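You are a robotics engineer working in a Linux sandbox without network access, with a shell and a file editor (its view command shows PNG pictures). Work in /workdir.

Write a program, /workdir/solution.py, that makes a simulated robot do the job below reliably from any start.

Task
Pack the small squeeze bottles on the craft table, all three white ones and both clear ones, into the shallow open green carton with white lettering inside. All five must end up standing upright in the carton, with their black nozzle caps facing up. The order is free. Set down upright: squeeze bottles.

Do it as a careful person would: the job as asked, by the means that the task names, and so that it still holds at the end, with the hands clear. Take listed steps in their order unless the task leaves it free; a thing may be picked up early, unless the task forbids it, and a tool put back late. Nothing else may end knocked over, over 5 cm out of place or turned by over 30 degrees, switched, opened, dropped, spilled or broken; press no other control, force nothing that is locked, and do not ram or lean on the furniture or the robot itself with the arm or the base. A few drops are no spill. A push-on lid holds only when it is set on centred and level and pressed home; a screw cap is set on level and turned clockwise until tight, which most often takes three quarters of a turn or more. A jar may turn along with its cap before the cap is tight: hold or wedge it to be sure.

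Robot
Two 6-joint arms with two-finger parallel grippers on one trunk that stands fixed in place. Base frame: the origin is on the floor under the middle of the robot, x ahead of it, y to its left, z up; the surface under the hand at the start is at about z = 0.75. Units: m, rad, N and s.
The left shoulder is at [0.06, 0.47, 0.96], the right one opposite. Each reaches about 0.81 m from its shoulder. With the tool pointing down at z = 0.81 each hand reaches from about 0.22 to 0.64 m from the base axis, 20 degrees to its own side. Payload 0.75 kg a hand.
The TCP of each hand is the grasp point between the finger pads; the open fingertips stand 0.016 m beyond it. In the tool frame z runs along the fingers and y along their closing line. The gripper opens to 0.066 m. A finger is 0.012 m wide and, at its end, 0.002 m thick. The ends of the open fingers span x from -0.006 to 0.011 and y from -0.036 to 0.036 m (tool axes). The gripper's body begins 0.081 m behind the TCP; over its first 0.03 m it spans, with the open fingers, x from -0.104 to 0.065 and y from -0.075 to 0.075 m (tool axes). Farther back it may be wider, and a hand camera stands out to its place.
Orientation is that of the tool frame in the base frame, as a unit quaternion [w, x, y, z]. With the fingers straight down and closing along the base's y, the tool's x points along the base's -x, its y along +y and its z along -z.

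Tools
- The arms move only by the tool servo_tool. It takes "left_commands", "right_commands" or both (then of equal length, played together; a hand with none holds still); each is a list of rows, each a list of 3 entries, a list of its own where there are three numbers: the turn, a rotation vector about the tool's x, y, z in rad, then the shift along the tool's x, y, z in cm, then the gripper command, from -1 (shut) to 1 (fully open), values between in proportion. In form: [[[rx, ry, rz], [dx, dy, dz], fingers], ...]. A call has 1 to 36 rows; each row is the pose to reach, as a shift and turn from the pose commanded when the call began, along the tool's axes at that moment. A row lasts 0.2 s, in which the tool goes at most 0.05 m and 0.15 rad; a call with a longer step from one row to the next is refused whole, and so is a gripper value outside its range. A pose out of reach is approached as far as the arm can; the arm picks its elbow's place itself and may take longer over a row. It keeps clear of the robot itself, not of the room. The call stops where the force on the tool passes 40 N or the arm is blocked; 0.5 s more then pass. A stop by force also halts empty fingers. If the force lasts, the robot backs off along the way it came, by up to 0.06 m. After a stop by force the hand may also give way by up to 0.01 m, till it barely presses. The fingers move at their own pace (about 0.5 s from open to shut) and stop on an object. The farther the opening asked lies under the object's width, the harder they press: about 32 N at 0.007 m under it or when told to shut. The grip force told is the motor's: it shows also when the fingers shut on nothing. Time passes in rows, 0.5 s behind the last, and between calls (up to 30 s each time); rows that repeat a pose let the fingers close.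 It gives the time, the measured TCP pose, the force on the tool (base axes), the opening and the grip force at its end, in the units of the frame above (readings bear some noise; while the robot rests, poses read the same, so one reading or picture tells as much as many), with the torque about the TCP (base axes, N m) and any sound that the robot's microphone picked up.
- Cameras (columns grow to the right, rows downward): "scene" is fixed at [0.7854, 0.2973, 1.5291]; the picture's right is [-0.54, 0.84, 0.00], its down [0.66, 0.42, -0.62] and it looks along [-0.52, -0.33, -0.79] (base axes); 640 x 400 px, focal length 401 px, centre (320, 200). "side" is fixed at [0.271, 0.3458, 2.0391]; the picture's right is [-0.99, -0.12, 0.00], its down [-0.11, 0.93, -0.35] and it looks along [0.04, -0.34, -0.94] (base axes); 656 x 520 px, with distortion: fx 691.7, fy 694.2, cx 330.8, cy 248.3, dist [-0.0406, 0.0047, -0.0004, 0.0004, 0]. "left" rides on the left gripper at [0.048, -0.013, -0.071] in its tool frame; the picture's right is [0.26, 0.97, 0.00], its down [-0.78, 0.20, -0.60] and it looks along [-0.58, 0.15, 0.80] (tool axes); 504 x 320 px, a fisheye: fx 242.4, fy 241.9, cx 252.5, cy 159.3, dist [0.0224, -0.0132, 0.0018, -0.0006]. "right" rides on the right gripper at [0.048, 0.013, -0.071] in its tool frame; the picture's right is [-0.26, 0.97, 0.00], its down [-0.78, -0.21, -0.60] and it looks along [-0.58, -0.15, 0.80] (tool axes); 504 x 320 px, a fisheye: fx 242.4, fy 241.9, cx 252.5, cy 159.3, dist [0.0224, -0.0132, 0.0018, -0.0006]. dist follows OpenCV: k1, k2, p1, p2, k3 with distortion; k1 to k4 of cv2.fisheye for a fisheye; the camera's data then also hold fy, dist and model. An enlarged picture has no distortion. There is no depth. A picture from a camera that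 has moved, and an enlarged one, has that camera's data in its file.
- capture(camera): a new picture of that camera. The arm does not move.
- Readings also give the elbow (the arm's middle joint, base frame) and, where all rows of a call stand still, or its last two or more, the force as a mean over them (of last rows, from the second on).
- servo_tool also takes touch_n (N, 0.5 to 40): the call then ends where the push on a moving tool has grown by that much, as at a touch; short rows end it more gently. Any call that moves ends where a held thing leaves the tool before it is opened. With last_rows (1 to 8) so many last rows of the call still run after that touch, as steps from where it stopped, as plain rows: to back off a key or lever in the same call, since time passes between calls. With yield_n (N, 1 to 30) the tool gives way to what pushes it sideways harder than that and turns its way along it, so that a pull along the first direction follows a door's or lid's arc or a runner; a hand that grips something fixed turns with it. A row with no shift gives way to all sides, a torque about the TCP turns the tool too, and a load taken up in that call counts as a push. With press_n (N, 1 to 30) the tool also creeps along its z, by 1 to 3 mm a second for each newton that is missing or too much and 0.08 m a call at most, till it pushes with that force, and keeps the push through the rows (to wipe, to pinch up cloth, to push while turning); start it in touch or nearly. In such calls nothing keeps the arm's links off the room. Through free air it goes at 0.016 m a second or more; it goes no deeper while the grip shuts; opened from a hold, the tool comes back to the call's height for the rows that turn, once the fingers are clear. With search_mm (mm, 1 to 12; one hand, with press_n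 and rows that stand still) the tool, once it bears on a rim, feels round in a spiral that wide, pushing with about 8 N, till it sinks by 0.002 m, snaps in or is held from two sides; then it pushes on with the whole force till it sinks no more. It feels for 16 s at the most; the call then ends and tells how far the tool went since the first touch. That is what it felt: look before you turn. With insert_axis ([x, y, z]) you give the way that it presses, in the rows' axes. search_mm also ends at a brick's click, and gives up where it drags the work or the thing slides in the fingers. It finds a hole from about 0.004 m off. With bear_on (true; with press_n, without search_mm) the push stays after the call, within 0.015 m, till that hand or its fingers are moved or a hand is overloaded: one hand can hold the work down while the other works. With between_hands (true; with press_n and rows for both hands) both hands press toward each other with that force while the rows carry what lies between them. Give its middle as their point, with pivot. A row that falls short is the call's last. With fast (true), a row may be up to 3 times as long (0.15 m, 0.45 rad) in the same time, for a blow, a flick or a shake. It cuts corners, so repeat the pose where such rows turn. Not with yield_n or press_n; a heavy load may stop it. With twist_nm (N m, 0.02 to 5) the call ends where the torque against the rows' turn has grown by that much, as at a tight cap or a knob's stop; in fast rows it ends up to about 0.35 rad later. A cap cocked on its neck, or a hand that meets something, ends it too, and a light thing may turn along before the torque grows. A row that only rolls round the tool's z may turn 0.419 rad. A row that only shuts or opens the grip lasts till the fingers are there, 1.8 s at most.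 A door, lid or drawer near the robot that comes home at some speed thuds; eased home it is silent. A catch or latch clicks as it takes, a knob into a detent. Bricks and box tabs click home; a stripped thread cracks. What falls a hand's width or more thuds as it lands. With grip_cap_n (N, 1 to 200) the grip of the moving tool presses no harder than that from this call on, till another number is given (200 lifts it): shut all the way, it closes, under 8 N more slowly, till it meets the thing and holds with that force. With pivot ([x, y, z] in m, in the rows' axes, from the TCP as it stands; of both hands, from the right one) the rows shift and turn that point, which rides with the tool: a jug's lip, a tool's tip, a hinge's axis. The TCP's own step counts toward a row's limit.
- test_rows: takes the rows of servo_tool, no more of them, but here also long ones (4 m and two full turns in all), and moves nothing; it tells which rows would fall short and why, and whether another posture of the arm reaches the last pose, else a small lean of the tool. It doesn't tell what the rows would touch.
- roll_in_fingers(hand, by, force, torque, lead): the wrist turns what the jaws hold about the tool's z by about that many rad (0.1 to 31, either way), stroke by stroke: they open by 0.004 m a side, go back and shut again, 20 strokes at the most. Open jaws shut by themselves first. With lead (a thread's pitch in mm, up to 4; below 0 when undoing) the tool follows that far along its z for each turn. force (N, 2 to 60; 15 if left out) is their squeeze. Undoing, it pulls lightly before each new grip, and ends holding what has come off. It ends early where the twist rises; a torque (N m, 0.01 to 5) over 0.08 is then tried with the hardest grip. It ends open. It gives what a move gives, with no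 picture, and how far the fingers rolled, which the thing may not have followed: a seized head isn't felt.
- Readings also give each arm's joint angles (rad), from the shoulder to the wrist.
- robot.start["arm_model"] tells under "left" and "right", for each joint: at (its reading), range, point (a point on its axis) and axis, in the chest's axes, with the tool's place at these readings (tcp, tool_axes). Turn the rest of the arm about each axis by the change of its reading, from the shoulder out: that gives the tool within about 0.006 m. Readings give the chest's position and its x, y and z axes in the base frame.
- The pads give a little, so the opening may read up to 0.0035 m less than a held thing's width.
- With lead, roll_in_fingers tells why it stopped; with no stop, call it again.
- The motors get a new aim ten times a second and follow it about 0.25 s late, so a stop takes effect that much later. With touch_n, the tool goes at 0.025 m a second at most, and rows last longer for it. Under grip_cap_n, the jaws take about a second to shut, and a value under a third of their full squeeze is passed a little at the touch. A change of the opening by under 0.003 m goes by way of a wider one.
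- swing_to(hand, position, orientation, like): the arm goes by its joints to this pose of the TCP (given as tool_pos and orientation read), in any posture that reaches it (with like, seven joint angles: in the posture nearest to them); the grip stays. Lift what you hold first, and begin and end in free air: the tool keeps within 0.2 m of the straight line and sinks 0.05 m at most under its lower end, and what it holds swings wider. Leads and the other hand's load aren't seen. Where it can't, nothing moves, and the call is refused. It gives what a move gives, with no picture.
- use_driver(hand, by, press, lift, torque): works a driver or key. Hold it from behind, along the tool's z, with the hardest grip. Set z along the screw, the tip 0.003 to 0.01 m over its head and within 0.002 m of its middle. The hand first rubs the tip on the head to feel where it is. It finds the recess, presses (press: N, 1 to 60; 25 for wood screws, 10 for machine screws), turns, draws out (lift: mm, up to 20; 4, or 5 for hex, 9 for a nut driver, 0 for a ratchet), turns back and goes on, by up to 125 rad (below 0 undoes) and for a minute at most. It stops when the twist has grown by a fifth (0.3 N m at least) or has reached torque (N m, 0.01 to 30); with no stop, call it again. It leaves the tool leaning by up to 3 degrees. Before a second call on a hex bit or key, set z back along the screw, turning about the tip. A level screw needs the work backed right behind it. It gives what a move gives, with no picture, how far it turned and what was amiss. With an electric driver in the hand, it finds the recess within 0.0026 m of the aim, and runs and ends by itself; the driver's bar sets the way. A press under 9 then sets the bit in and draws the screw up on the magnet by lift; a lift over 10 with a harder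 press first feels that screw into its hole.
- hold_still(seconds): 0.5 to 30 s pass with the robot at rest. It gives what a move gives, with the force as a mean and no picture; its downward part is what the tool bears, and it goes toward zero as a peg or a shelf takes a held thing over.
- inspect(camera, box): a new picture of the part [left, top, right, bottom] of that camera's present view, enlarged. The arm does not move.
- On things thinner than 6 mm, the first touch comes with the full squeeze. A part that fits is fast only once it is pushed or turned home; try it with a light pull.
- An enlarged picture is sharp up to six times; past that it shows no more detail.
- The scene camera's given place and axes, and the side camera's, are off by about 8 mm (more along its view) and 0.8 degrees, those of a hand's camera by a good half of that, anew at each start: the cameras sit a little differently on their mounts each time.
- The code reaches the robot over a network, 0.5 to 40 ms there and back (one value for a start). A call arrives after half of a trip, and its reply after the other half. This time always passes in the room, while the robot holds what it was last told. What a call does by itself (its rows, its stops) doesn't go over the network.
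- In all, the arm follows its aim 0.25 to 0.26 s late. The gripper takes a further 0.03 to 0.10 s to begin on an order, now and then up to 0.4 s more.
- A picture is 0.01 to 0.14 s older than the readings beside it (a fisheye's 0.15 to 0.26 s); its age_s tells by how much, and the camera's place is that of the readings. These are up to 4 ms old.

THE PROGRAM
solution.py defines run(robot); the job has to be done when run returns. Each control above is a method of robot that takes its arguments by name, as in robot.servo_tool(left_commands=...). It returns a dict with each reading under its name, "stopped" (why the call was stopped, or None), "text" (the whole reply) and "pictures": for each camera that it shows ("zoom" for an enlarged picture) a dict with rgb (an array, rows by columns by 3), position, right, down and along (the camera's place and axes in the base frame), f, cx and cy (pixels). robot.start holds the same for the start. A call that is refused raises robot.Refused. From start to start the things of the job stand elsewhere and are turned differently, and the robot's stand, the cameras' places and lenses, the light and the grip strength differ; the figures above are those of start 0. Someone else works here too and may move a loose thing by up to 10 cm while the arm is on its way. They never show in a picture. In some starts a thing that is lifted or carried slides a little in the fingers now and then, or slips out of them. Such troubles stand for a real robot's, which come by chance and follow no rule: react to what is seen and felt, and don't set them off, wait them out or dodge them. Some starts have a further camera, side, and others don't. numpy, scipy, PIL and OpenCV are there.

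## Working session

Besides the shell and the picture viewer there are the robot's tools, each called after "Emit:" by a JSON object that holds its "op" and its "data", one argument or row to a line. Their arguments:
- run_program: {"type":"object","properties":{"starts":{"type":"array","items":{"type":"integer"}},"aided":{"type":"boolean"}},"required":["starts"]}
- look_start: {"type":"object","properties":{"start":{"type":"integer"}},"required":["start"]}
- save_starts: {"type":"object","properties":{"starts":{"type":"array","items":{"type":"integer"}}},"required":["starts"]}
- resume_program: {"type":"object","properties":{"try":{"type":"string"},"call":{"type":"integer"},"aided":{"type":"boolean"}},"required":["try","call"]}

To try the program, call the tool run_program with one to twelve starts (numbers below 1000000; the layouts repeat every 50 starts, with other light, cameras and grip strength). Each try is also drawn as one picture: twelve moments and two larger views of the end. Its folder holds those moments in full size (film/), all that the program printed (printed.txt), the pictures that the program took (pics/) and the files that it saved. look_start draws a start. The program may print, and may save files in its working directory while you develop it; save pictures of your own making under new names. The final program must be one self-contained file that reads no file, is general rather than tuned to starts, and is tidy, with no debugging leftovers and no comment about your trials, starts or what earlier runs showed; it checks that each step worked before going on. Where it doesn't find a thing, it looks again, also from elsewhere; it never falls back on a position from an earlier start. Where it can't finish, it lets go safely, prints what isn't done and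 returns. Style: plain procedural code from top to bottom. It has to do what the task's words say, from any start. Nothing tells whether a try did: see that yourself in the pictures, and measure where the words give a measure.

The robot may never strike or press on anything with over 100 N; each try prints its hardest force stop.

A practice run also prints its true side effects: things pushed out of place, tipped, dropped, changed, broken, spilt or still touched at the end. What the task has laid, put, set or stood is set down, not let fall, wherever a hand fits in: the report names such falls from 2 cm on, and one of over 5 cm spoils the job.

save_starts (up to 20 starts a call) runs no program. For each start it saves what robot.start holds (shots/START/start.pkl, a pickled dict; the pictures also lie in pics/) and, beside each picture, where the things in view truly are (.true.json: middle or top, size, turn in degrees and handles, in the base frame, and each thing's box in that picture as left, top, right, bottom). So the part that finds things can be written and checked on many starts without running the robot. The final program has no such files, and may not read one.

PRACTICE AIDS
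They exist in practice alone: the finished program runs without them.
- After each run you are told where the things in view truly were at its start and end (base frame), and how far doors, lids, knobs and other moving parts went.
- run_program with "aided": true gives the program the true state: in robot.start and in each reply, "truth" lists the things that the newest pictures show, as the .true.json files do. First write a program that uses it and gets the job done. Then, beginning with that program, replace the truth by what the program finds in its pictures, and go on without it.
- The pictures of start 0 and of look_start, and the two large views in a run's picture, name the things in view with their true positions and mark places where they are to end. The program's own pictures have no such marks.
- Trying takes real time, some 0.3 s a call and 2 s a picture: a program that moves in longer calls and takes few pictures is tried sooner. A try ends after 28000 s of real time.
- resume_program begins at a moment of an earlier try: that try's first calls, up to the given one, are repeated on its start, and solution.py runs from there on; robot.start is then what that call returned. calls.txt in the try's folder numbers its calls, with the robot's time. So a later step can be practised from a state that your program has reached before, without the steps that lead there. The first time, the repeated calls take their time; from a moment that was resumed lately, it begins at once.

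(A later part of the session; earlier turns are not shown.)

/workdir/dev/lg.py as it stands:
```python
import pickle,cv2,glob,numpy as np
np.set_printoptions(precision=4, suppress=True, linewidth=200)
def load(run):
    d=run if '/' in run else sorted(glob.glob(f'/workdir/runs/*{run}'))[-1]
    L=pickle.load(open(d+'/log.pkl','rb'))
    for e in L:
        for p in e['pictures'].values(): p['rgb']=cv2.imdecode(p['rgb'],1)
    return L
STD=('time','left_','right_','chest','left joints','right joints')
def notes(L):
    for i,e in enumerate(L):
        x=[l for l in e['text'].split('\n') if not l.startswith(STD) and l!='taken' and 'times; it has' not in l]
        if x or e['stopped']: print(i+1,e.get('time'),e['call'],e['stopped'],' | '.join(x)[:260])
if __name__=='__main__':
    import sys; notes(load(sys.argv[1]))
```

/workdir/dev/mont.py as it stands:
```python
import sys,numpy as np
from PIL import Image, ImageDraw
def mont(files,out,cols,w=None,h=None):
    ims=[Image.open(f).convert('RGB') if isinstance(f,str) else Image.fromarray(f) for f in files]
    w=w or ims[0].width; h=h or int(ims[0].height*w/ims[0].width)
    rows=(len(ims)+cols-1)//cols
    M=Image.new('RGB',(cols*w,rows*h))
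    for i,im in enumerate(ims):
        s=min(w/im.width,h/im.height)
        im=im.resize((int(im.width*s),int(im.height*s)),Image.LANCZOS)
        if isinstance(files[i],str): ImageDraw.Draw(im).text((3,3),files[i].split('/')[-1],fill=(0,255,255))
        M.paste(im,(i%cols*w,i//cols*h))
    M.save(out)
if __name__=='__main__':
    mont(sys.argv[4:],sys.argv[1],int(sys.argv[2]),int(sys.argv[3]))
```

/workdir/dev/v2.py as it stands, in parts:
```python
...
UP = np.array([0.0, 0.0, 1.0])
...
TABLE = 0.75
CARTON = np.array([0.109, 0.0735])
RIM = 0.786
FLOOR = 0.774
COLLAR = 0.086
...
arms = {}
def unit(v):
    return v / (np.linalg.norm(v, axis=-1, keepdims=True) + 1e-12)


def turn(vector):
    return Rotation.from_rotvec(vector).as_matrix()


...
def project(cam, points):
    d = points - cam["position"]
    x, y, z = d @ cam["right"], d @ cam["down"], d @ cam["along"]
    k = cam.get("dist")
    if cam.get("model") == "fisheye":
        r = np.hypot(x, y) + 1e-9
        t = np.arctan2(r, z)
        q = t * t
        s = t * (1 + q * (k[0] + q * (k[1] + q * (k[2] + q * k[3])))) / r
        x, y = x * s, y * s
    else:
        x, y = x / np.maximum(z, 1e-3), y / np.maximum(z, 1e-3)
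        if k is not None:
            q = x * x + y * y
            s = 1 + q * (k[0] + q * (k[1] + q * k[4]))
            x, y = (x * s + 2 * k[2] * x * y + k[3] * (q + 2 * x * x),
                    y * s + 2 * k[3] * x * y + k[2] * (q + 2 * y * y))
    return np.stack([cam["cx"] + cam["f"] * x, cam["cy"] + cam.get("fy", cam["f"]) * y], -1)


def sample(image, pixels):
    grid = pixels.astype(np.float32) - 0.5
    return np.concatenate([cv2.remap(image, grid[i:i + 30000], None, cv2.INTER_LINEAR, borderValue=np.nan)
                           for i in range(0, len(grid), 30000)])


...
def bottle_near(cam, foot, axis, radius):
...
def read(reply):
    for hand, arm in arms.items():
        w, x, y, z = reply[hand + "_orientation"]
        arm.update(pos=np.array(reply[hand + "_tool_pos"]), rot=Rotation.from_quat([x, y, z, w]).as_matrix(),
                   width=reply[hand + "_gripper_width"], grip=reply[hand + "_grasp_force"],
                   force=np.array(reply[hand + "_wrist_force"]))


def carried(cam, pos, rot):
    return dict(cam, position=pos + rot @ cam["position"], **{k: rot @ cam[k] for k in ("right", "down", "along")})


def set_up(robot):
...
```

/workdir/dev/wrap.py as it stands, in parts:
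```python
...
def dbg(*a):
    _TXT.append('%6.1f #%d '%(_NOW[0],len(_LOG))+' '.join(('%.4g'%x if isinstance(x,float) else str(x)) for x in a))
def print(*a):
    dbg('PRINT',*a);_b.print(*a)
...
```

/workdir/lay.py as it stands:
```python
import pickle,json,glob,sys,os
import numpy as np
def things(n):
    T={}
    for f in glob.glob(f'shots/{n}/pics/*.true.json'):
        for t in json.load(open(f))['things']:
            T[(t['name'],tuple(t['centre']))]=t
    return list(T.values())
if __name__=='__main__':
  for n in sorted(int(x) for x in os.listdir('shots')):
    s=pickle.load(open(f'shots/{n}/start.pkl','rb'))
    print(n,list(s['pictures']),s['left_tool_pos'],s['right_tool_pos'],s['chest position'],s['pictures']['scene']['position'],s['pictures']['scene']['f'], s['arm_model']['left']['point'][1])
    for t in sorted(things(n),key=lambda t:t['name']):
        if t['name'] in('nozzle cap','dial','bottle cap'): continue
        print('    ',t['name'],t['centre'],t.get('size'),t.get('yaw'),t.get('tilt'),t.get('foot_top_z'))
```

```bash
cd /workdir && python3 - <<'E'
import sys;sys.path.insert(0,'dev')
from lg import *;from mont import mont
ims=[]
for r,idx in(('007_start10',(224,227,230,234)),('007_start5',(15,18,21)),('007_start4',(41,)),('007_start12',(234,237,240)),('007_start12',(22,))):
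    L=load(r)
    for i in idx: ims.append(list(L[i-1]['pictures'].values())[0]['rgb'][::-1,::-1])
mont(ims,'m.png',4,504,320)
E
```

```text
(no output)
```

View /workdir/m.png

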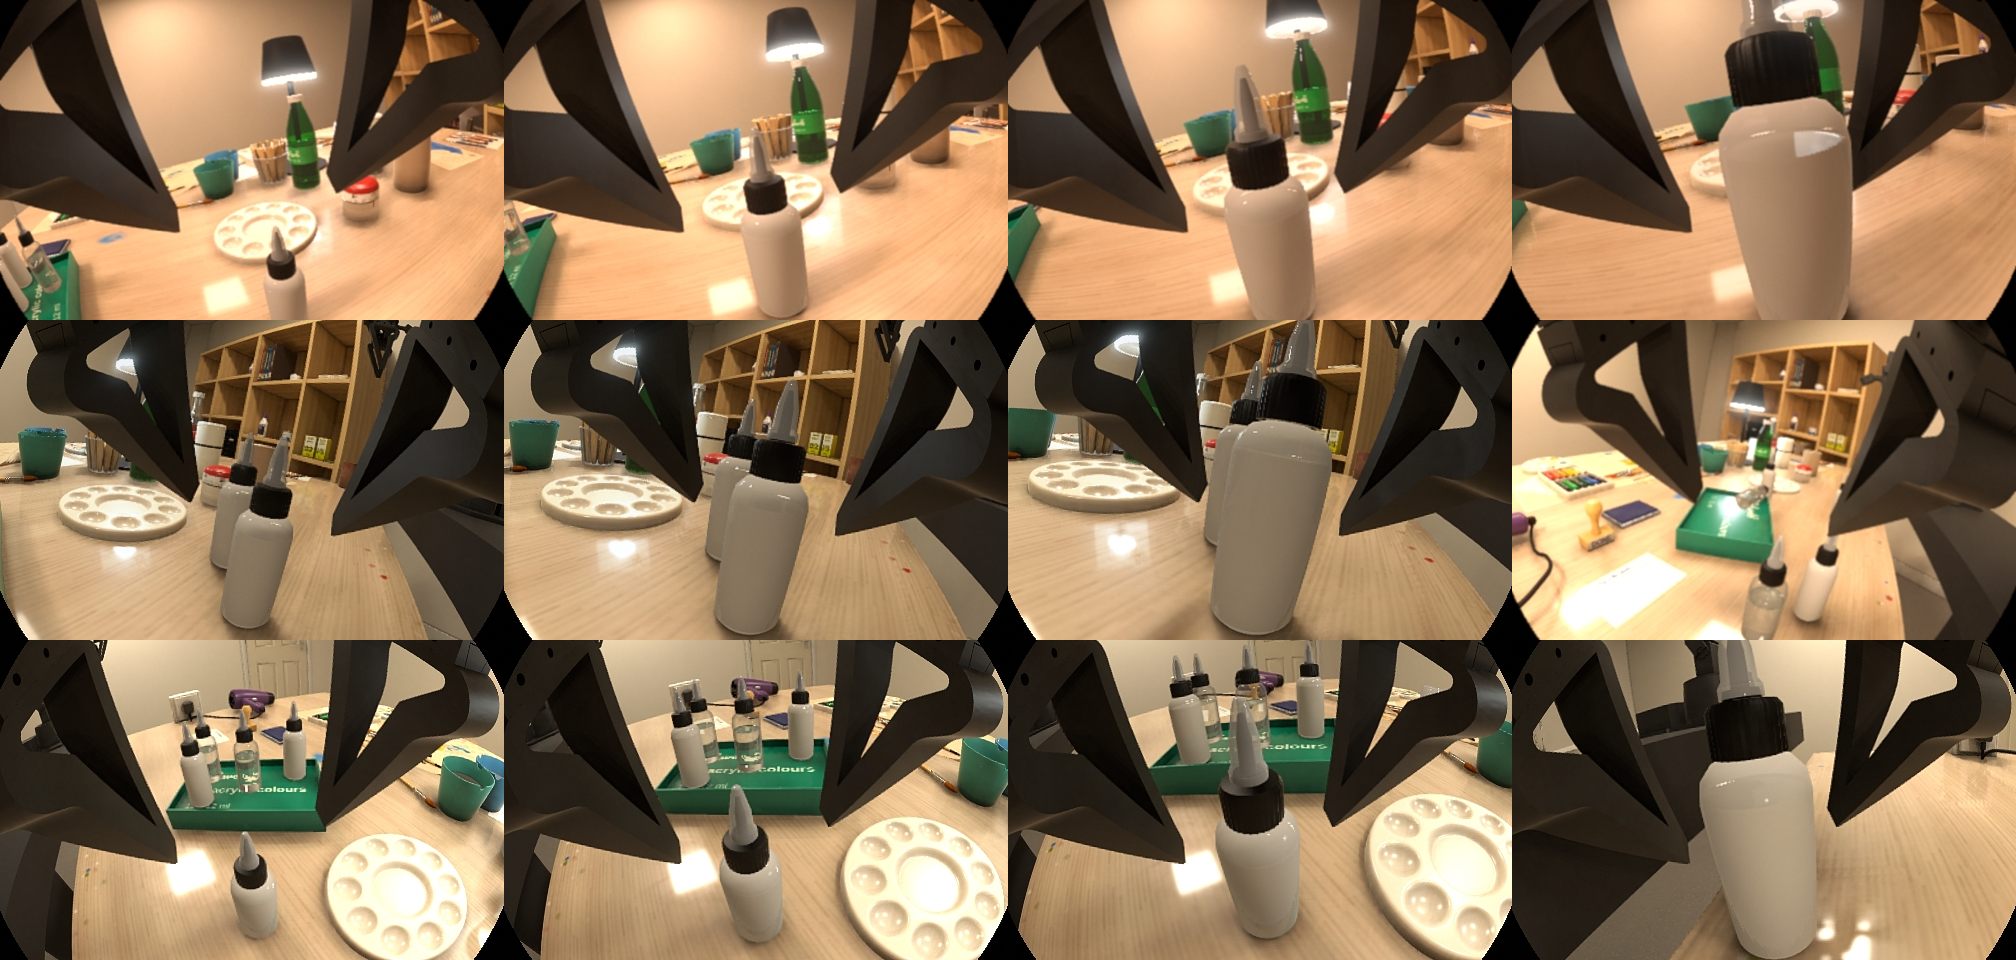

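```bash
cd /workdir && cat > t8.py <<'E'
import sys,re,glob;sys.path.insert(0,'dev')
import numpy as np
for d in sorted(glob.glob('runs/00[67]_start*')):
    T=open(d+'/dbg.txt').read().split('\n')
    H=[];out=[]
    for l in T:
        if ' plan ' in l:
            if H: out.append(H)
            H=[];tilt=float(l.replace(']',' ').split()[-1])
        m=re.search(r'held \[(.*?)\] \[(.*?)\] axis \[(.*?)\] (\S+) w (\S+)',l)
        if m: H.append((np.array(m[2].split(),float),float(m[4]),float(m[5]),tilt))
    if H: out.append(H)
    print(d[5:],' | '.join('t%d '%round(np.degrees(H[0][3]))+' '.join('%.1f'%np.linalg.norm(h[0]-H[0][0]) for h in H[1:]) for H in out))
    P=[]
    for l in T:
        if ' truth ' in l:
            for c in re.findall(r'\(\[(\S+), (\S+), 0.794\]',l):
                c=np.array(c,float)
                if not any(np.linalg.norm(c-p)<0.006 for p in P): P.append(c)
    if len(P)!=5: print('   MOVED?',P)
E
python3 t8.py
```

```text
006_start1 t55 0.3 | t45 1.3 | t36 1.5 | t20 1.2 | t28 0.2
006_start2 t28 0.3 | t10 0.5 | t28 0.7 | t20 0.4 | t10 2.1
006_start3 t28 0.4 | t20 1.9 | t10 1.9 | t28 1.8 | t20 0.2
006_start4 
006_start5 t36 1.1 | t20 0.5 | t28 0.2 | t10 0.8
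006_start6 t20 0.2 | t10 0.2 | t28 0.1 | t10 1.7 | t10 0.3
007_start10 t0 0.5 0.8 | t0 0.7 0.6 | t20 0.7 0.8 | t10 2.1 1.0
007_start11 t36 0.6 1.1 | t28 1.5 1.3 | t10 1.5 1.3 | t28 0.7 0.8 | t10 0.6 0.8
007_start12 t36  | t36 0.5 0.4 | t20 5.0 1.2 | t20 0.5 1.2 | t10 0.6 0.5
   MOVED? [array([ 0.412, -0.259]), array([0.544, 0.175]), array([ 0.385, -0.334]), array([0.242, 0.142]), array([ 0.282, -0.169]), array([0.252, 0.138])]
007_start13 t36 8.2 7.9 | t36 0.5 0.6 | t28 1.0 1.0 | t20 0.2 0.3 | t10 1.1 1.0
007_start14 t0 0.2 0.2 | t0 2.0 1.3 | t10 1.0 0.7 | t20 5.0 5.3 | t20 6.3 6.6
007_start15 t20 0.6 4.0 | t10 0.6 0.6 | t36 0.5 0.6 | t28 2.4 3.2 | t0 0.4 1.2
007_start16 t36 2.0 0.4 | t28 2.4 3.0 | t10 0.2 0.5 | t0 0.3 0.3 | t28 2.4 2.6
007_start4 t45  | t36 0.5 1.0 | t36 0.4 1.0 | t36 0.9 12.7 | t28 0.3 0.4
007_start5 t45 2.8 2.7 | t28 2.3 2.1 | t36 0.5 0.2 | t10 1.1 1.2 | t28 0.6 0.9
007_start7 t28 1.1 1.1 | t10 7.4 7.3 | t0 0.8 0.8 | t28 0.9 1.2 | t20 0.6 1.1
007_start8 t36 1.7 0.6 | t28 2.3 2.3 | t36 3.2 2.3 | t28 3.5 3.6 | t20 0.2 0.5
007_start9 t0 0.4 0.8 | t10 0.7 0.4 | t10 0.1 0.1 | t36 0.7 1.0 | t10 1.3 0.3
```

```bash
cd /workdir && for s in 13 14 7; do echo == $s; grep -E "held" runs/007_start$s/dbg.txt | cut -c1-170; done | head -50; python3 - <<'E'
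import sys,re;sys.path.insert(0,'dev')
from lg import *;from mont import mont
ims=[]
for r,k in(('007_start13',0),('007_start14',3),('007_start14',4),('007_start7',1)):
    L=load(r)
    n=[int(re.search(r'#(\d+)',l)[1]) for l in open('runs/'+r+'/dbg.txt') if ' held ' in l][3*k:3*k+3]
    for i in n: ims.append(list(L[i-1]['pictures'].values())[0]['rgb'][::-1,::-1])
mont(ims,'m.png',3,504,320)
E
```

```text
== 13
  31.1 #27 held [28.9 -1.4 42. ] [-20.1   1.9 -28.6] axis [-1.1808 -1.304 ] 0.786 w 0.0348 footz 0.7487
  38.5 #33 held [10.1 -9.1 52.4] [-27.1   0.2 -24.6] axis [-11.6217  -2.0381] 0.63 w 0.0348 footz 0.9282
  43.1 #38 held [11.5 -8.7 51.7] [-26.8   0.3 -24.8] axis [-11.0254  -1.8676] 0.644 w 0.0348 footz 0.7927
  75.3 #68 held [35.6 -0.4 45.1] [-13.9  -0.9 -25.2] axis [-0.8269  0.1828] 0.8719 w 0.0338 footz 0.7521
  81.7 #74 held [35.9 -1.2 44.8] [-13.9  -0.4 -25.3] axis [0.0203 0.4754] 0.8267 w 0.0338 footz 0.9179
  86.4 #79 held [35.5 -1.1 45.1] [-14.   -0.3 -25.2] axis [-0.5383  0.8293] 0.833 w 0.0338 footz 0.7931
 115.5 #109 held [32.6  0.3 47. ] [-11.5  -0.1 -26.9] axis [ 2.3167 -1.173 ] 0.7775 w 0.034 footz 0.7489
 121.7 #115 held [34.2  0.6 46. ] [-10.6  -0.1 -27.4] axis [3.735 0.085] 0.7988 w 0.034 footz 0.9205
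 126.4 #120 held [34.7  1.1 45.8] [-10.6  -0.1 -27.4] axis [ 3.5437 -0.3801] 0.7932 w 0.034 footz 0.7935
 157.8 #151 held [25.  -1.4 52.2] [ -4.8  -0.1 -28.5] axis [0.0744 0.2003] 0.8213 w 0.0337 footz 0.7499
 165.2 #157 held [25.6 -1.8 52.1] [ -4.8   0.  -28.3] axis [1.6379 0.3516] 0.7991 w 0.0337 footz 0.9179
 169.9 #162 held [25.8 -1.5 51.9] [ -4.5  -0.1 -28.6] axis [1.0158 0.371 ] 0.8466 w 0.0337 footz 0.7931
 197.0 #192 held [15.  -0.4 54.7] [  0.   -0.3 -30. ] axis [-0.666   0.7181] 0.7947 w 0.0343 footz 0.7504
 203.5 #198 held [14.4 -0.8 54.7] [  1.1  -0.4 -30.3] axis [-1.1012  0.1538] 0.8071 w 0.0343 footz 0.9197
 208.1 #203 held [14.4 -0.4 54.9] [  1.   -0.4 -30.1] axis [-1.3952  0.0692] 0.8032 w 0.0343 footz 0.7926
== 14
  24.8 #24 held [ 3.7 -0.4 55.3] [  1.8   0.6 -30.7] axis [0.5128 0.14  ] 0.7562 w 0.0349 footz 0.75
  31.6 #30 held [ 4.2 -0.9 55.1] [  2.    0.5 -30.8] axis [ 1.3391 -0.1274] 0.7459 w 0.0349 footz 0.9215
  36.2 #35 held [ 4.5 -0.9 55.3] [  2.    0.6 -30.7] axis [ 1.2708 -0.2819] 0.7481 w 0.0349 footz 0.793
  67.5 #69 held [ 2.3  0.5 59. ] [  1.9  -0.2 -27. ] axis [ 0.1519 -0.4806] 0.8165 w 0.0347 footz 0.7503
  75.4 #75 held [ 8.1 -1.4 60.2] [  0.8   0.4 -25.5] axis [3.9599 2.024 ] 0.7917 w 0.034 footz 0.9155
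  80.0 #80 held [ 5.1 -1.1 59.7] [  1.    0.2 -26.2] axis [1.7348 1.1275] 0.8083 w 0.034 footz 0.7939
 109.6 #111 held [14.1 -1.  54. ] [ -1.3   0.4 -30.6] axis [0.1127 0.2566] 0.7653 w 0.034 footz 0.7516
 115.6 #117 held [14.5  0.1 53.8] [ -0.3   0.5 -30.9] axis [-0.2754  0.0027] 0.7002 w 0.0338 footz 0.9215
 120.2 #122 held [15.4 -1.2 54.1] [ -0.7   0.5 -30.3] axis [0.8767 0.1155] 0.6379 w 0.0338 footz 0.792
 150.5 #153 held [26.3  0.5 51.8] [ -9.2  -0.2 -26.5] axis [0.0371 3.7651] 0.7278 w 0.0333 footz 0.7466
 156.9 #159 held [23.5  0.5 49.9] [ -6.7   0.6 -30.7] axis [ 0.4119 -0.0666] 0.8131 w 0.0333 footz 0.9252
 162.2 #165 held [24.1  0.2 49.6] [ -6.3   0.8 -30.8] axis [0.5946 0.731 ] 0.8176 w 0.0333 footz 0.788
 193.5 #197 held [29.6 -2.2 51.3] [ -5.5   1.3 -27.2] axis [ 3.2083 -3.3386] 0.681 w 0.0343 footz 0.7518
 200.1 #203 held [24.3 -1.3 57. ] [ -9.2   1.8 -22.1] axis [ 3.7642 -0.0829] 0.6916 w 0.0343 footz 0.8958
 204.7 #208 held [27.9 -2.5 55.7] [ -9.2   1.9 -21.8] axis [5.3404 1.8447] 0.6947 w 0.0343 footz 0.7935
== 7
  26.9 #24 held [25.3  5.8 52.8] [ -8.9   0.6 -25.9] axis [-5.1397  2.6943] 0.6548 w 0.0339 footz 0.7553
  33.9 #30 held [26.3  4.7 53.5] [ -8.4   1.2 -25.1] axis [-3.2927 -0.2039] 0.6974 w 0.0337 footz 0.8967
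  38.8 #35 held [25.2 -1.4 54.1] [ -8.7   1.1 -24.9] axis [-2.8564  4.6549] 0.6922 w 0.0337 footz 0.7923
  72.7 #69 held [ 6.5  1.4 53.5] [ -7.1  -0.2 -31.4] axis [-1.0813  0.1556] 0.6854 w 0.0334 footz 0.7522
  78.8 #75 held [13.4  0.  56.5] [-11.5   1.7 -25.8] axis [ 6.6535 -2.1076] 0.6612 w 0.0334 footz 0.9195
  83.6 #80 held [12.9  0.1 56.7] [-11.4   1.8 -25.8] axis [ 5.8468 -1.7195] 0.6993 w 0.0334 footz 0.7938
 113.0 #111 held [ 5.7 -0.9 56.6] [  2.7   0.5 -29.3] axis [1.5114 0.5401] 0.6821 w 0.035 footz 0.7496
 119.6 #117 held [ 6.6  0.1 56.4] [  3.5   0.4 -29.5] axis [ 1.5033 -0.951 ] 0.7267 w 0.035 footz 0.9214
 124.4 #122 held [ 6.1  1.8 56.7] [  3.5   0.4 -29.2] axis [ 0.2785 -1.364 ] 0.7222 w 0.0349 footz 0.7902
 154.6 #153 held [32.3 -0.3 49.1] [ -6.5  -0.5 -27.7] axis [-0.9543 -0.7527] 0.7853 w 0.0335 footz 0.75
 161.4 #159 held [33.   0.1 49.1] [ -5.6  -0.5 -27.7] axis [-0.3359 -1.1143] 0.81 w 0.0335 footz 0.917
 166.2 #164 held [33.6 -0.6 49.5] [ -6.6  -1.  -26.6] axis [-0.1474 -0.2141] 0.7881 w 0.0335 footz 0.7905
 196.2 #195 held [22.7 -0.5 51.5] [ -6.7   0.3 -29.3] axis [-0.431  -0.1653] 0.7126 w 0.0348 footz 0.749
 203.3 #201 held [22.8 -1.3 51.8] [ -6.5  -0.2 -29.1] axis [-0.6311  0.6521] 0.8157 w 0.0348 footz 0.9187
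 208.1 #206 held [24.  -0.1 51. ] [ -5.7   0.2 -29.7] axis [-0.286   0.1435] 0.7912 w 0.0348 footz 0.7936
```

View /workdir/m.png

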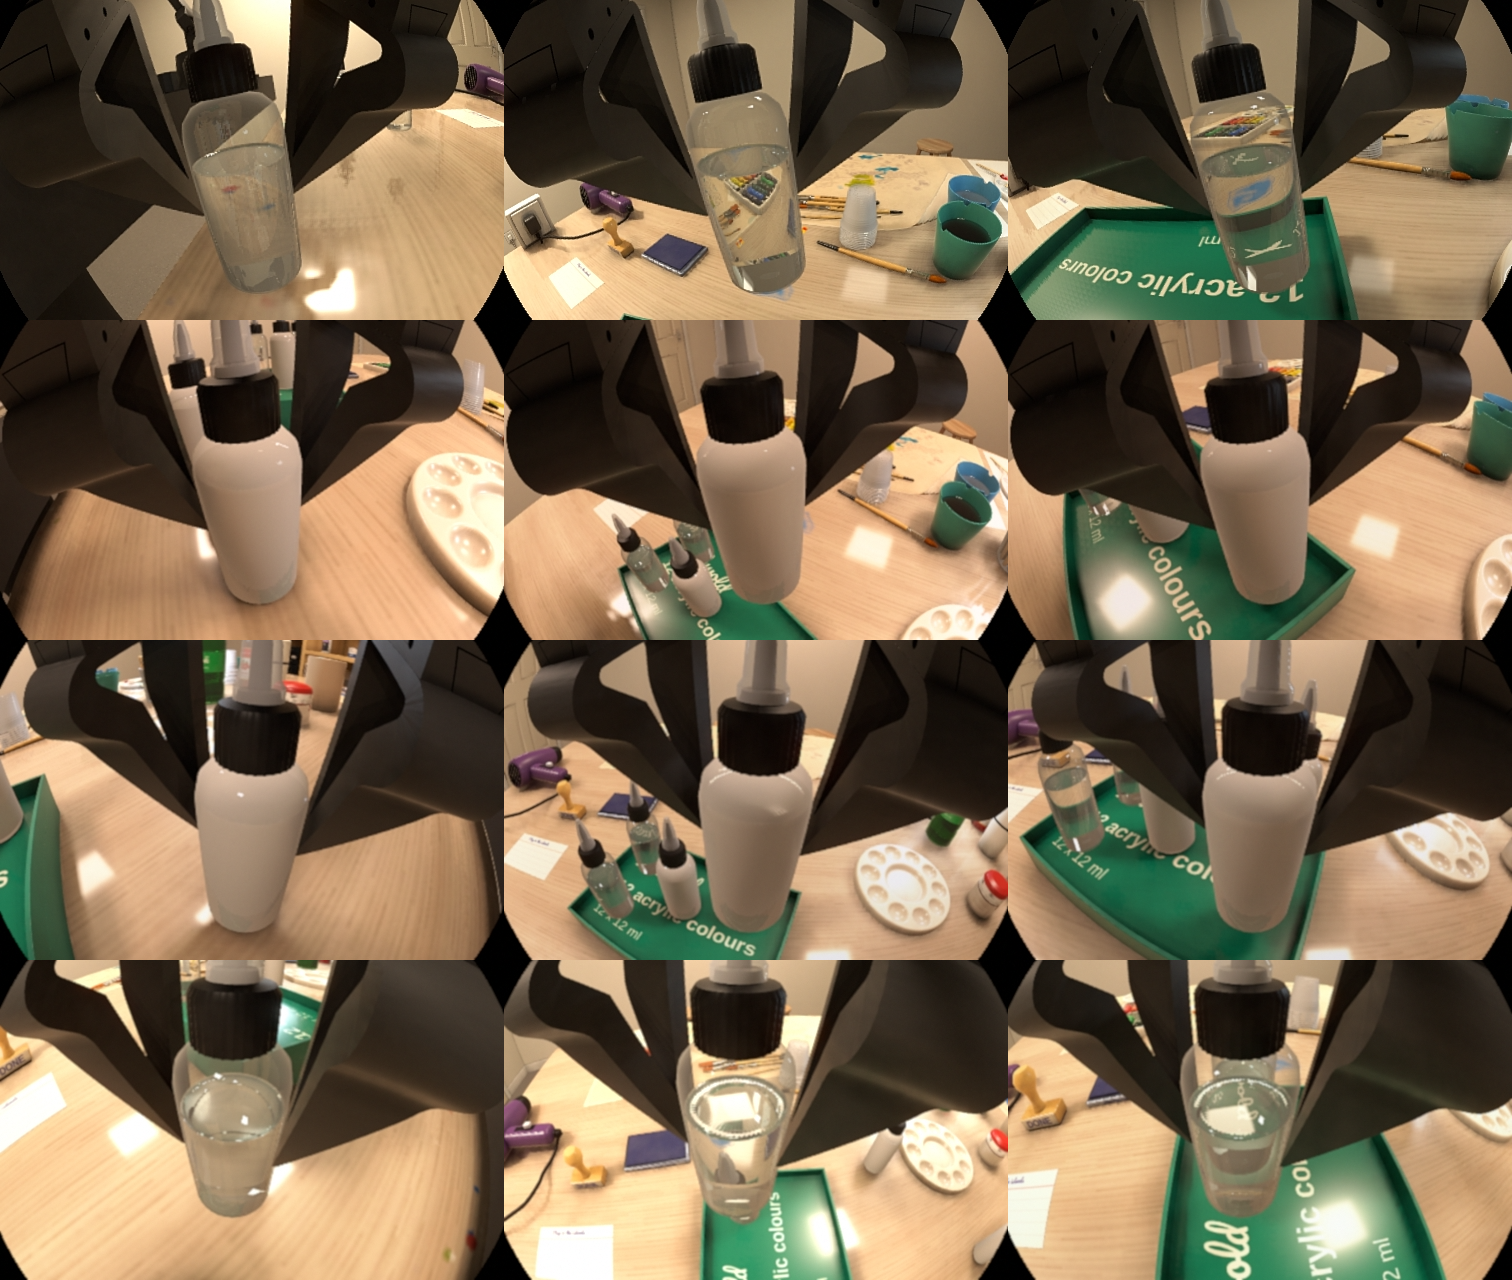

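```bash
cd /workdir && python3 - <<'E'
import sys,re;sys.path.insert(0,'dev')
from lay import things
for t in things(0):
    if 'squeeze' in t['name'] or 'nozzle' in t['name'] or 'carton' in t['name']: print({k:v for k,v in t.items() if k!='box'})
from lg import *;from mont import mont
ims=[]
for r,i,b in(('006_start1',19,(170,0,350,320)),('007_start5',18,(170,0,350,320)),('007_start13',33,(150,0,330,320)),('007_start12',240,(160,0,340,320))):
    L=load(r);im=list(L[i-1]['pictures'].values())[0]['rgb'][::-1,::-1][b[1]:b[3],b[0]:b[2]]
    ims.append((255*(im/255.)**0.6).astype(np.uint8))
mont(ims,'m.png',4,500)
E
```

```text
{'name': 'white squeeze bottle', 'centre': [0.418, -0.248, 0.794], 'size': [0.036, 0.036, 0.088], 'yaw': -172.0, 'tilt': 0, 'foot_top_z': [0.75, 0.838]}
{'name': 'green paint carton', 'centre': [0.548, 0.026, 0.768], 'size': [0.218, 0.147, 0.036], 'yaw': 95.0, 'tilt': 0, 'foot_top_z': [0.75, 0.786]}
{'name': 'clear squeeze bottle', 'centre': [0.414, 0.125, 0.794], 'size': [0.036, 0.036, 0.088], 'yaw': -29.0, 'tilt': 0, 'foot_top_z': [0.75, 0.838]}
{'name': 'white squeeze bottle', 'centre': [0.277, -0.226, 0.794], 'size': [0.036, 0.036, 0.088], 'yaw': 92.0, 'tilt': 0, 'foot_top_z': [0.75, 0.838]}
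{'name': 'white squeeze bottle', 'centre': [0.31, 0.067, 0.794], 'size': [0.036, 0.036, 0.088], 'yaw': 116.0, 'tilt': 0, 'foot_top_z': [0.75, 0.838]}
{'name': 'clear squeeze bottle', 'centre': [0.42, -0.159, 0.794], 'size': [0.036, 0.036, 0.088], 'yaw': 145.0, 'tilt': 0, 'foot_top_z': [0.75, 0.838]}
{'name': 'nozzle cap', 'centre': [0.418, -0.248, 0.85], 'size': [0.024, 0.024, 0.044], 'yaw': -172.0, 'tilt': 0, 'foot_top_z': [0.828, 0.873]}
{'name': 'nozzle cap', 'centre': [0.42, -0.159, 0.85], 'size': [0.024, 0.024, 0.044], 'yaw': 145.0, 'tilt': 0, 'foot_top_z': [0.828, 0.873]}
{'name': 'nozzle cap', 'centre': [0.31, 0.067, 0.85], 'size': [0.024, 0.024, 0.044], 'yaw': 116.0, 'tilt': 0, 'foot_top_z': [0.828, 0.873]}
{'name': 'nozzle cap', 'centre': [0.277, -0.226, 0.85], 'size': [0.024, 0.024, 0.044], 'yaw': 92.0, 'tilt': 0, 'foot_top_z': [0.828, 0.873]}
{'name': 'nozzle cap', 'centre': [0.414, 0.125, 0.85], 'size': [0.024, 0.024, 0.044], 'yaw': -29.0, 'tilt': 0, 'foot_top_z': [0.828, 0.873]}
```

View /workdir/m.png

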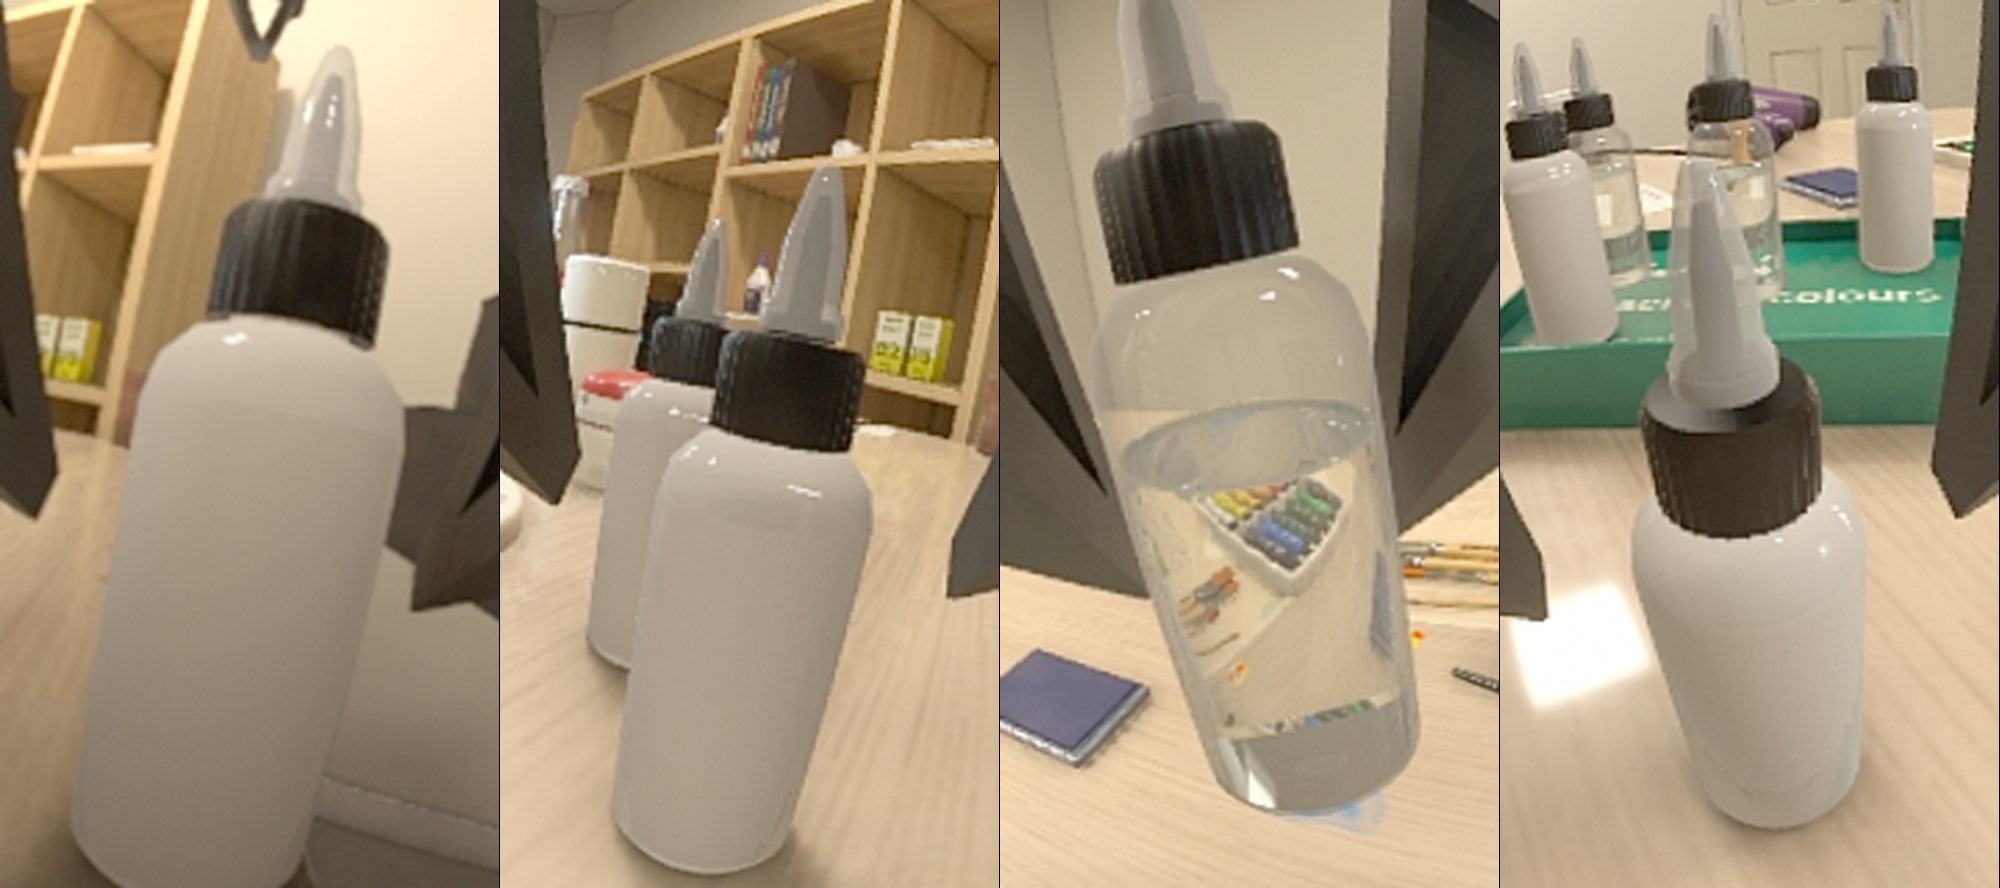

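```bash
cd /workdir && cat > dev/mkset.py <<'E'
# collect hand pictures from aided runs with calibrated mounts, tool poses and truth
import sys,re,glob,pickle;sys.path.insert(0,'dev')
from lg import *
import v2
v2.dbg=lambda *a:None
from scipy.spatial.transform import Rotation
S=[];F=[]
for d in sorted(glob.glob('/workdir/runs/00[67]_start*')):
    L=load(d)
    class R: start=L[0]
    v2.arms.clear();v2.set_up(R)
    T=open(d+'/dbg.txt').read().split('\n')
    tags={}
    for l in T:
        m=re.search(r'#(\d+) (look|held) (\S+)',l)
        if m: tags[int(m[1])-1]=(m[2],m[3],l)
    cyc=np.zeros(len(L),int)
    for l in T:
        m=re.search(r'#(\d+) plan',l)
        if m: cyc[int(m[1]):]+=1
    for i,e in enumerate(L):
        if 'left_tool_pos' in e: v2.read(e)
        for c,p in e['pictures'].items():
            p=dict(p,rgb=cv2.imencode('.png',p['rgb'])[1])
            if c in('left','right') and i>0:
                a=v2.arms[c]
                cam=v2.carried(dict(p,**a['mount']),a['pos'],a['rot'])
                S.append(dict(run=d[-11:],i=i,cyc=cyc[i],hand=c,cam=cam,pos=a['pos'],rot=a['rot'],width=a['width'],truth=e['truth'],tag=tags.get(i,('after',))))
            elif c in('scene','side'):
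                F.append(dict(run=d[-11:],i=i,cyc=cyc[i],name=c,cam=p,truth=e['truth'],arms={h:(a['pos'],a['rot'],a['width']) for h,a in v2.arms.items()}))
pickle.dump(S,open('/workdir/handset.pkl','wb'));pickle.dump(F,open('/workdir/fixedset.pkl','wb'));print(len(S),len(F))
E
python3 dev/mkset.py; python3 - <<'E'
import pickle,collections
S=pickle.load(open('/workdir/handset.pkl','rb'))
print(collections.Counter((s['tag'][0],s['tag'][1] if s['tag'][0]=='look' else '') for s in S))
s=S[5];print(s['tag'],[(t['name'],t['centre']) for t in s['truth']])
E
ls -la *.pkl
```

```text
675 558
Counter({('held', ''): 221, ('look', '0'): 182, ('look', '0.07'): 95, ('look', '0.03'): 94, ('after', ''): 83})
('held', '[18.9', '  41.8 #33 held [18.9  6.5 51.6] [-31.6  -0.2 -17.8] axis [-18.7245   1.7747] 0.6413 w 0.0335 footz 0.7967') [('white squeeze bottle', [0.635, -0.096, 0.794]), ('green paint carton', [0.592, 0.023, 0.768]), ('clear squeeze bottle', [0.417, 0.172, 0.794]), ('white squeeze bottle', [0.628, 0.059, 0.833]), ('white squeeze bottle', [0.3, 0.167, 0.794]), ('clear squeeze bottle', [0.419, 0.002, 0.794]), ('nozzle cap', [0.624, 0.059, 0.889]), ('nozzle cap', [0.635, -0.096, 0.85]), ('blue ink pad', [0.732, 0.195, 0.756]), ('nozzle cap', [0.419, 0.002, 0.85]), ('nozzle cap', [0.417, 0.172, 0.85]), ('rubber stamp', [0.69, 0.3, 0.786]), ('yellow price sticker', [0.866, 0.028, 0.75]), ('mop brush', [0.808, -0.112, 0.755]), ('clear plastic cup', [0.863, -0.074, 0.809]), ('clear plastic cup', [0.863, -0.074, 0.805])]
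-rw-r--r-- 1 agent agent 245685089 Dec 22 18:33 fixedset.pkl
-rw-r--r-- 1 agent agent 154717940 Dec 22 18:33 handset.pkl
```

```bash
cd /workdir && cat > dev/see.py <<'E'
import itertools,functools,cv2,numpy as np
from v2 import unit,turn,turn_between,climb,project,sample,UP,COLLAR,TABLE,FLOOR,RIM,CARTON,carried
np.set_printoptions(precision=4, suppress=True, linewidth=200)
def develop(picture):
    rgb=picture['rgb']
    if rgb.ndim<3: rgb=cv2.imdecode(rgb,1)
    raw=rgb
    rgb = cv2.GaussianBlur(rgb.astype(np.float32), (0, 0), 0.6)
    red, green, blue = rgb[..., 0], rgb[..., 1], rgb[..., 2]
    return dict(picture, rgb=raw, smooth=rgb, light=np.log(rgb.mean(2) + 15), warm=np.log((red + 15) / (blue + 15)),
                green=(green - red) / (green + red + 20))
P0=dict(cr=11.8,ct=94,cq=2,cb=78,cbr=11.8,fr=7.2,br=18,sz=64,sq=10,fq=2,n1=5.4,n2=4.7,n3=3.0,tipz=120,tr=10.2)
def tables(p):
    globals().update(p)
    contour=[(cr,81,0,0,1),(cr,85,0,0,1),(cr,89,0,0,1),(cr,ct-cq,cq,35,1),(cr,ct-cq,cq,55,1),
             (n1,104,0,8,3),(n2,110,0,8,3),(n3,117,0,12,3),
             *[(br,z,0,0,4) for z in(8,20,32,44,54,62)],(br,sz,sq,20,4),(br,sz,sq,40,4),
             *[(br,fq,fq,a,5) for a in(-30,-55,-78)]]
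    C=np.array([(r/1e3,z/1e3,q/1e3,np.radians(90+s*(a-90)),k) for r,z,q,a,k in contour for s in(1,-1)]).T
    A=np.array([(cbr/1e3,cb/1e3,np.radians(a),1,0) for a in range(-66,67,22)]+[(fr/1e3,ct/1e3,np.radians(a),-1,2) for a in range(-50,51,25)]).T
    return C,A,np.r_[C[4],A[4]].astype(int),tr/1e3
T=[tables(P0)]
def outline(cam,feet,axes):
    C,A,part,tr=T[0]
    axes=np.broadcast_to(axes,feet.shape)
    eye=cam['position']-feet
    h=(eye*axes).sum(1,keepdims=True);front=eye-h*axes
    rho=np.linalg.norm(front,axis=1,keepdims=True)+1e-6
    frame=np.stack([front/rho,np.cross(axes,front/rho),axes],1)
    r,z,q,psi,_=C
    rise=np.arctan2(h-z,rho)
    n=np.stack([-np.sin(psi)*np.sin(rise)+np.minimum(r/rho,1)*np.cos(psi)**2*np.cos(rise)**2,np.cos(psi)+0*rise,np.sin(psi)*np.cos(rise)],-1)
    P=z[:,None]*UP+(r-q)[:,None]*unit(n*[1,1,0])+q[:,None]*n
    r,z,phi,sign,_=A
    r=np.where((sign<0)&(h<z),tr,r)
    Q=np.stack([r*np.cos(phi),r*np.sin(phi),z+0*r],-1)
    m=sign[:,None]*unit(np.stack([(h-z)*np.cos(phi),(h-z)*np.sin(phi),r-rho*np.cos(phi)],-1))
    return feet[:,None]+np.concatenate([P,Q],1)@frame,np.concatenate([n,m],1)@frame,part
def edges(cam,feet,axes,px):
    P,N,part=outline(cam,feet,axes)
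    uv=project(cam,P);n=unit(project(cam,P+0.001*N)-uv)
    a,b=sample(cam['smooth'],uv-px*n),sample(cam['smooth'],uv+px*n)
    return a,b,part,uv,n
def show(cam,foot,axis,k=2):
    im=cv2.resize((255*(cam['rgb']/255.)**0.7).astype(np.uint8),None,fx=k,fy=k,interpolation=cv2.INTER_CUBIC)
    P,N,part=outline(cam,foot[None],axis)
    uv=project(cam,P)[0];n=unit(project(cam,P+0.001*N)[0]-uv)
    for q,m,t in zip(uv,n,part):
        cv2.line(im,tuple((q*k).round().astype(int)),tuple(((q+3*m)*k).round().astype(int)),[(255,0,0),(0,255,0),(0,255,255),(255,0,255),(0,0,255),(255,255,0)][t],1)
    return im
E
sed -i 's/borderValue=np.nan)/borderValue=(np.nan,) * 3)/' dev/v2.py
cat > t9.py <<'E'
import sys,pickle;sys.path.insert(0,'dev')
import see,v2
from see import *
from mont import mont
from scipy.optimize import least_squares
S=pickle.load(open('handset.pkl','rb'))
def nearest(s):
    B=[t for t in s['truth'] if 'squeeze' in t['name']]
    return min(B,key=lambda t:np.linalg.norm(np.array(t['centre'])-s['pos']))
def measure(cam,foot,axis,R):
    P,N,part=outline(cam,foot[None],axis);uv=project(cam,P)[0];n=unit(project(cam,P+0.001*N)[0]-uv)
    t=np.arange(-R-1,R+1.01,0.25)
    prof=sample(cam['smooth'],uv[:,None]+t[:,None]*n[:,None])
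    g=prof[:,8:]-prof[:,:-8];t=t[4:-4]
    G=np.where(part[:,None]<3,g.mean(2),np.linalg.norm(g,axis=2)/1.7);G=np.nan_to_num(G)
    j=G.argmax(1);st=G.max(1)
    w=np.clip(st/20,0,1)*(j>0)*(j<len(t)-1)
    return uv+t[j,None]*n,n,w
def pose(x,foot,axis):
    a=turn(np.r_[x[3:5],0])@axis
    return foot+COLLAR*(axis-a)+x[:3],a
def icp(cam,foot,axis):
    for R in(5,3,2):
        q,n,w=measure(cam,foot,axis,R)
        f=lambda x:w*((project(cam,outline(cam,pose(x,foot,axis)[0][None],pose(x,foot,axis)[1])[0])[0]-q)*n).sum(1)
        r=least_squares(f,np.zeros(5),loss='cauchy',f_scale=0.6,x_scale=[.001]*3+[.01]*2,max_nfev=12)
        foot,axis=pose(r.x,foot,axis)
    return foot,axis,(np.abs(r.fun[w>0.5])<0.7).sum(),(q,n,w)
D=[]
for s in S:
    if s['tag'][0]=='look' and s['tag'][1] in('0','0.03'):
        t=nearest(s)
        if 'white' not in t['name']: continue
        l=s['tag'][2]
        if float(l.split(']')[2].split()[0])<0.78: continue
        cam=develop(s['cam'])
        foot,axis,sc=v2.bottle_near(cam,np.r_[t['centre'][:2],0.75],UP,0.02)
        if sc<0.75: continue
        D.append([{k:v for k,v in cam.items() if k not in('light','warm','green')},foot,axis])
        if len(D)>=70:break
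print(len(D))
p=dict(P0);keys=[k for k in p if k not in('br','cb','tipz')]
for it in range(6):
    M=[]
    for d in D:
        d[1],d[2],n,m=icp(*d);M.append((n,m))
    good=[i for i in range(len(D)) if M[i][0]>=np.percentile([m[0] for m in M],30)]
    def f(x):
        T[0]=tables(dict(p,**dict(zip(keys,x))));out=[]
        for i in good:
            cam,foot,axis=D[i];q,n,w=M[i][1]
            res=lambda y:w*((project(cam,outline(cam,pose(y,foot,axis)[0][None],pose(y,foot,axis)[1])[0])[0]-q)*n).sum(1)
            r0=res(np.zeros(5))
            if i not in J:
                W=1/np.sqrt(1+(r0/0.6)**2);A=np.array([(res(e)-r0)*W for e in np.eye(5)*1e-4]).T
                J[i]=(W,A@np.linalg.pinv(A))
            W,H=J[i];out.append(W*r0-H@(W*r0))
        return np.concatenate(out+[0.3*(x-[p[k] for k in keys])])
    J={}
    r=least_squares(f,[p[k] for k in keys],max_nfev=4,diff_step=1e-3)
    p.update(zip(keys,r.x));T[0]=tables(p)
    print(np.mean([m[0] for m in M]),{k:round(float(v),2) for k,v in p.items()},flush=True)
mont([show(*D[i])[::-1,::-1][:,300:700] for i in range(0,len(D),7)],'m.png',5)
E
time python3 t9.py
```

```text
70
31.928571428571427 {'cr': 11.62, 'ct': 94.39, 'cq': 3.2, 'cb': 78.0, 'cbr': 11.38, 'fr': 6.95, 'br': 18.0, 'sz': 64.81, 'sq': 9.45, 'fq': 2.6, 'n1': 5.38, 'n2': 4.73, 'n3': 3.16, 'tipz': 120.0, 'tr': 7.96}
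36.214285714285715 {'cr': 11.55, 'ct': 94.5, 'cq': 4.03, 'cb': 78.0, 'cbr': 11.34, 'fr': 6.96, 'br': 18.0, 'sz': 65.09, 'sq': 9.32, 'fq': 2.5, 'n1': 5.31, 'n2': 4.77, 'n3': 3.21, 'tipz': 120.0, 'tr': 6.82}
38.74285714285714 {'cr': 11.52, 'ct': 94.49, 'cq': 4.31, 'cb': 78.0, 'cbr': 11.35, 'fr': 6.97, 'br': 18.0, 'sz': 65.07, 'sq': 10.51, 'fq': 2.16, 'n1': 5.29, 'n2': 4.78, 'n3': 3.21, 'tipz': 120.0, 'tr': 6.8}
39.02857142857143 {'cr': 11.5, 'ct': 94.47, 'cq': 4.37, 'cb': 78.0, 'cbr': 11.36, 'fr': 6.95, 'br': 18.0, 'sz': 64.9, 'sq': 12.73, 'fq': 2.05, 'n1': 5.27, 'n2': 4.78, 'n3': 3.21, 'tipz': 120.0, 'tr': 6.8}
39.285714285714285 {'cr': 11.5, 'ct': 94.46, 'cq': 4.39, 'cb': 78.0, 'cbr': 11.36, 'fr': 6.95, 'br': 18.0, 'sz': 64.89, 'sq': 14.43, 'fq': 2.3, 'n1': 5.28, 'n2': 4.77, 'n3': 3.22, 'tipz': 120.0, 'tr': 6.71}
39.41428571428571 {'cr': 11.49, 'ct': 94.46, 'cq': 4.4, 'cb': 78.0, 'cbr': 11.35, 'fr': 6.93, 'br': 18.0, 'sz': 65.05, 'sq': 14.29, 'fq': 2.21, 'n1': 5.27, 'n2': 4.76, 'n3': 3.22, 'tipz': 120.0, 'tr': 6.71}
real	0m22.259s
user	0m23.082s
sys	0m0.619s
```

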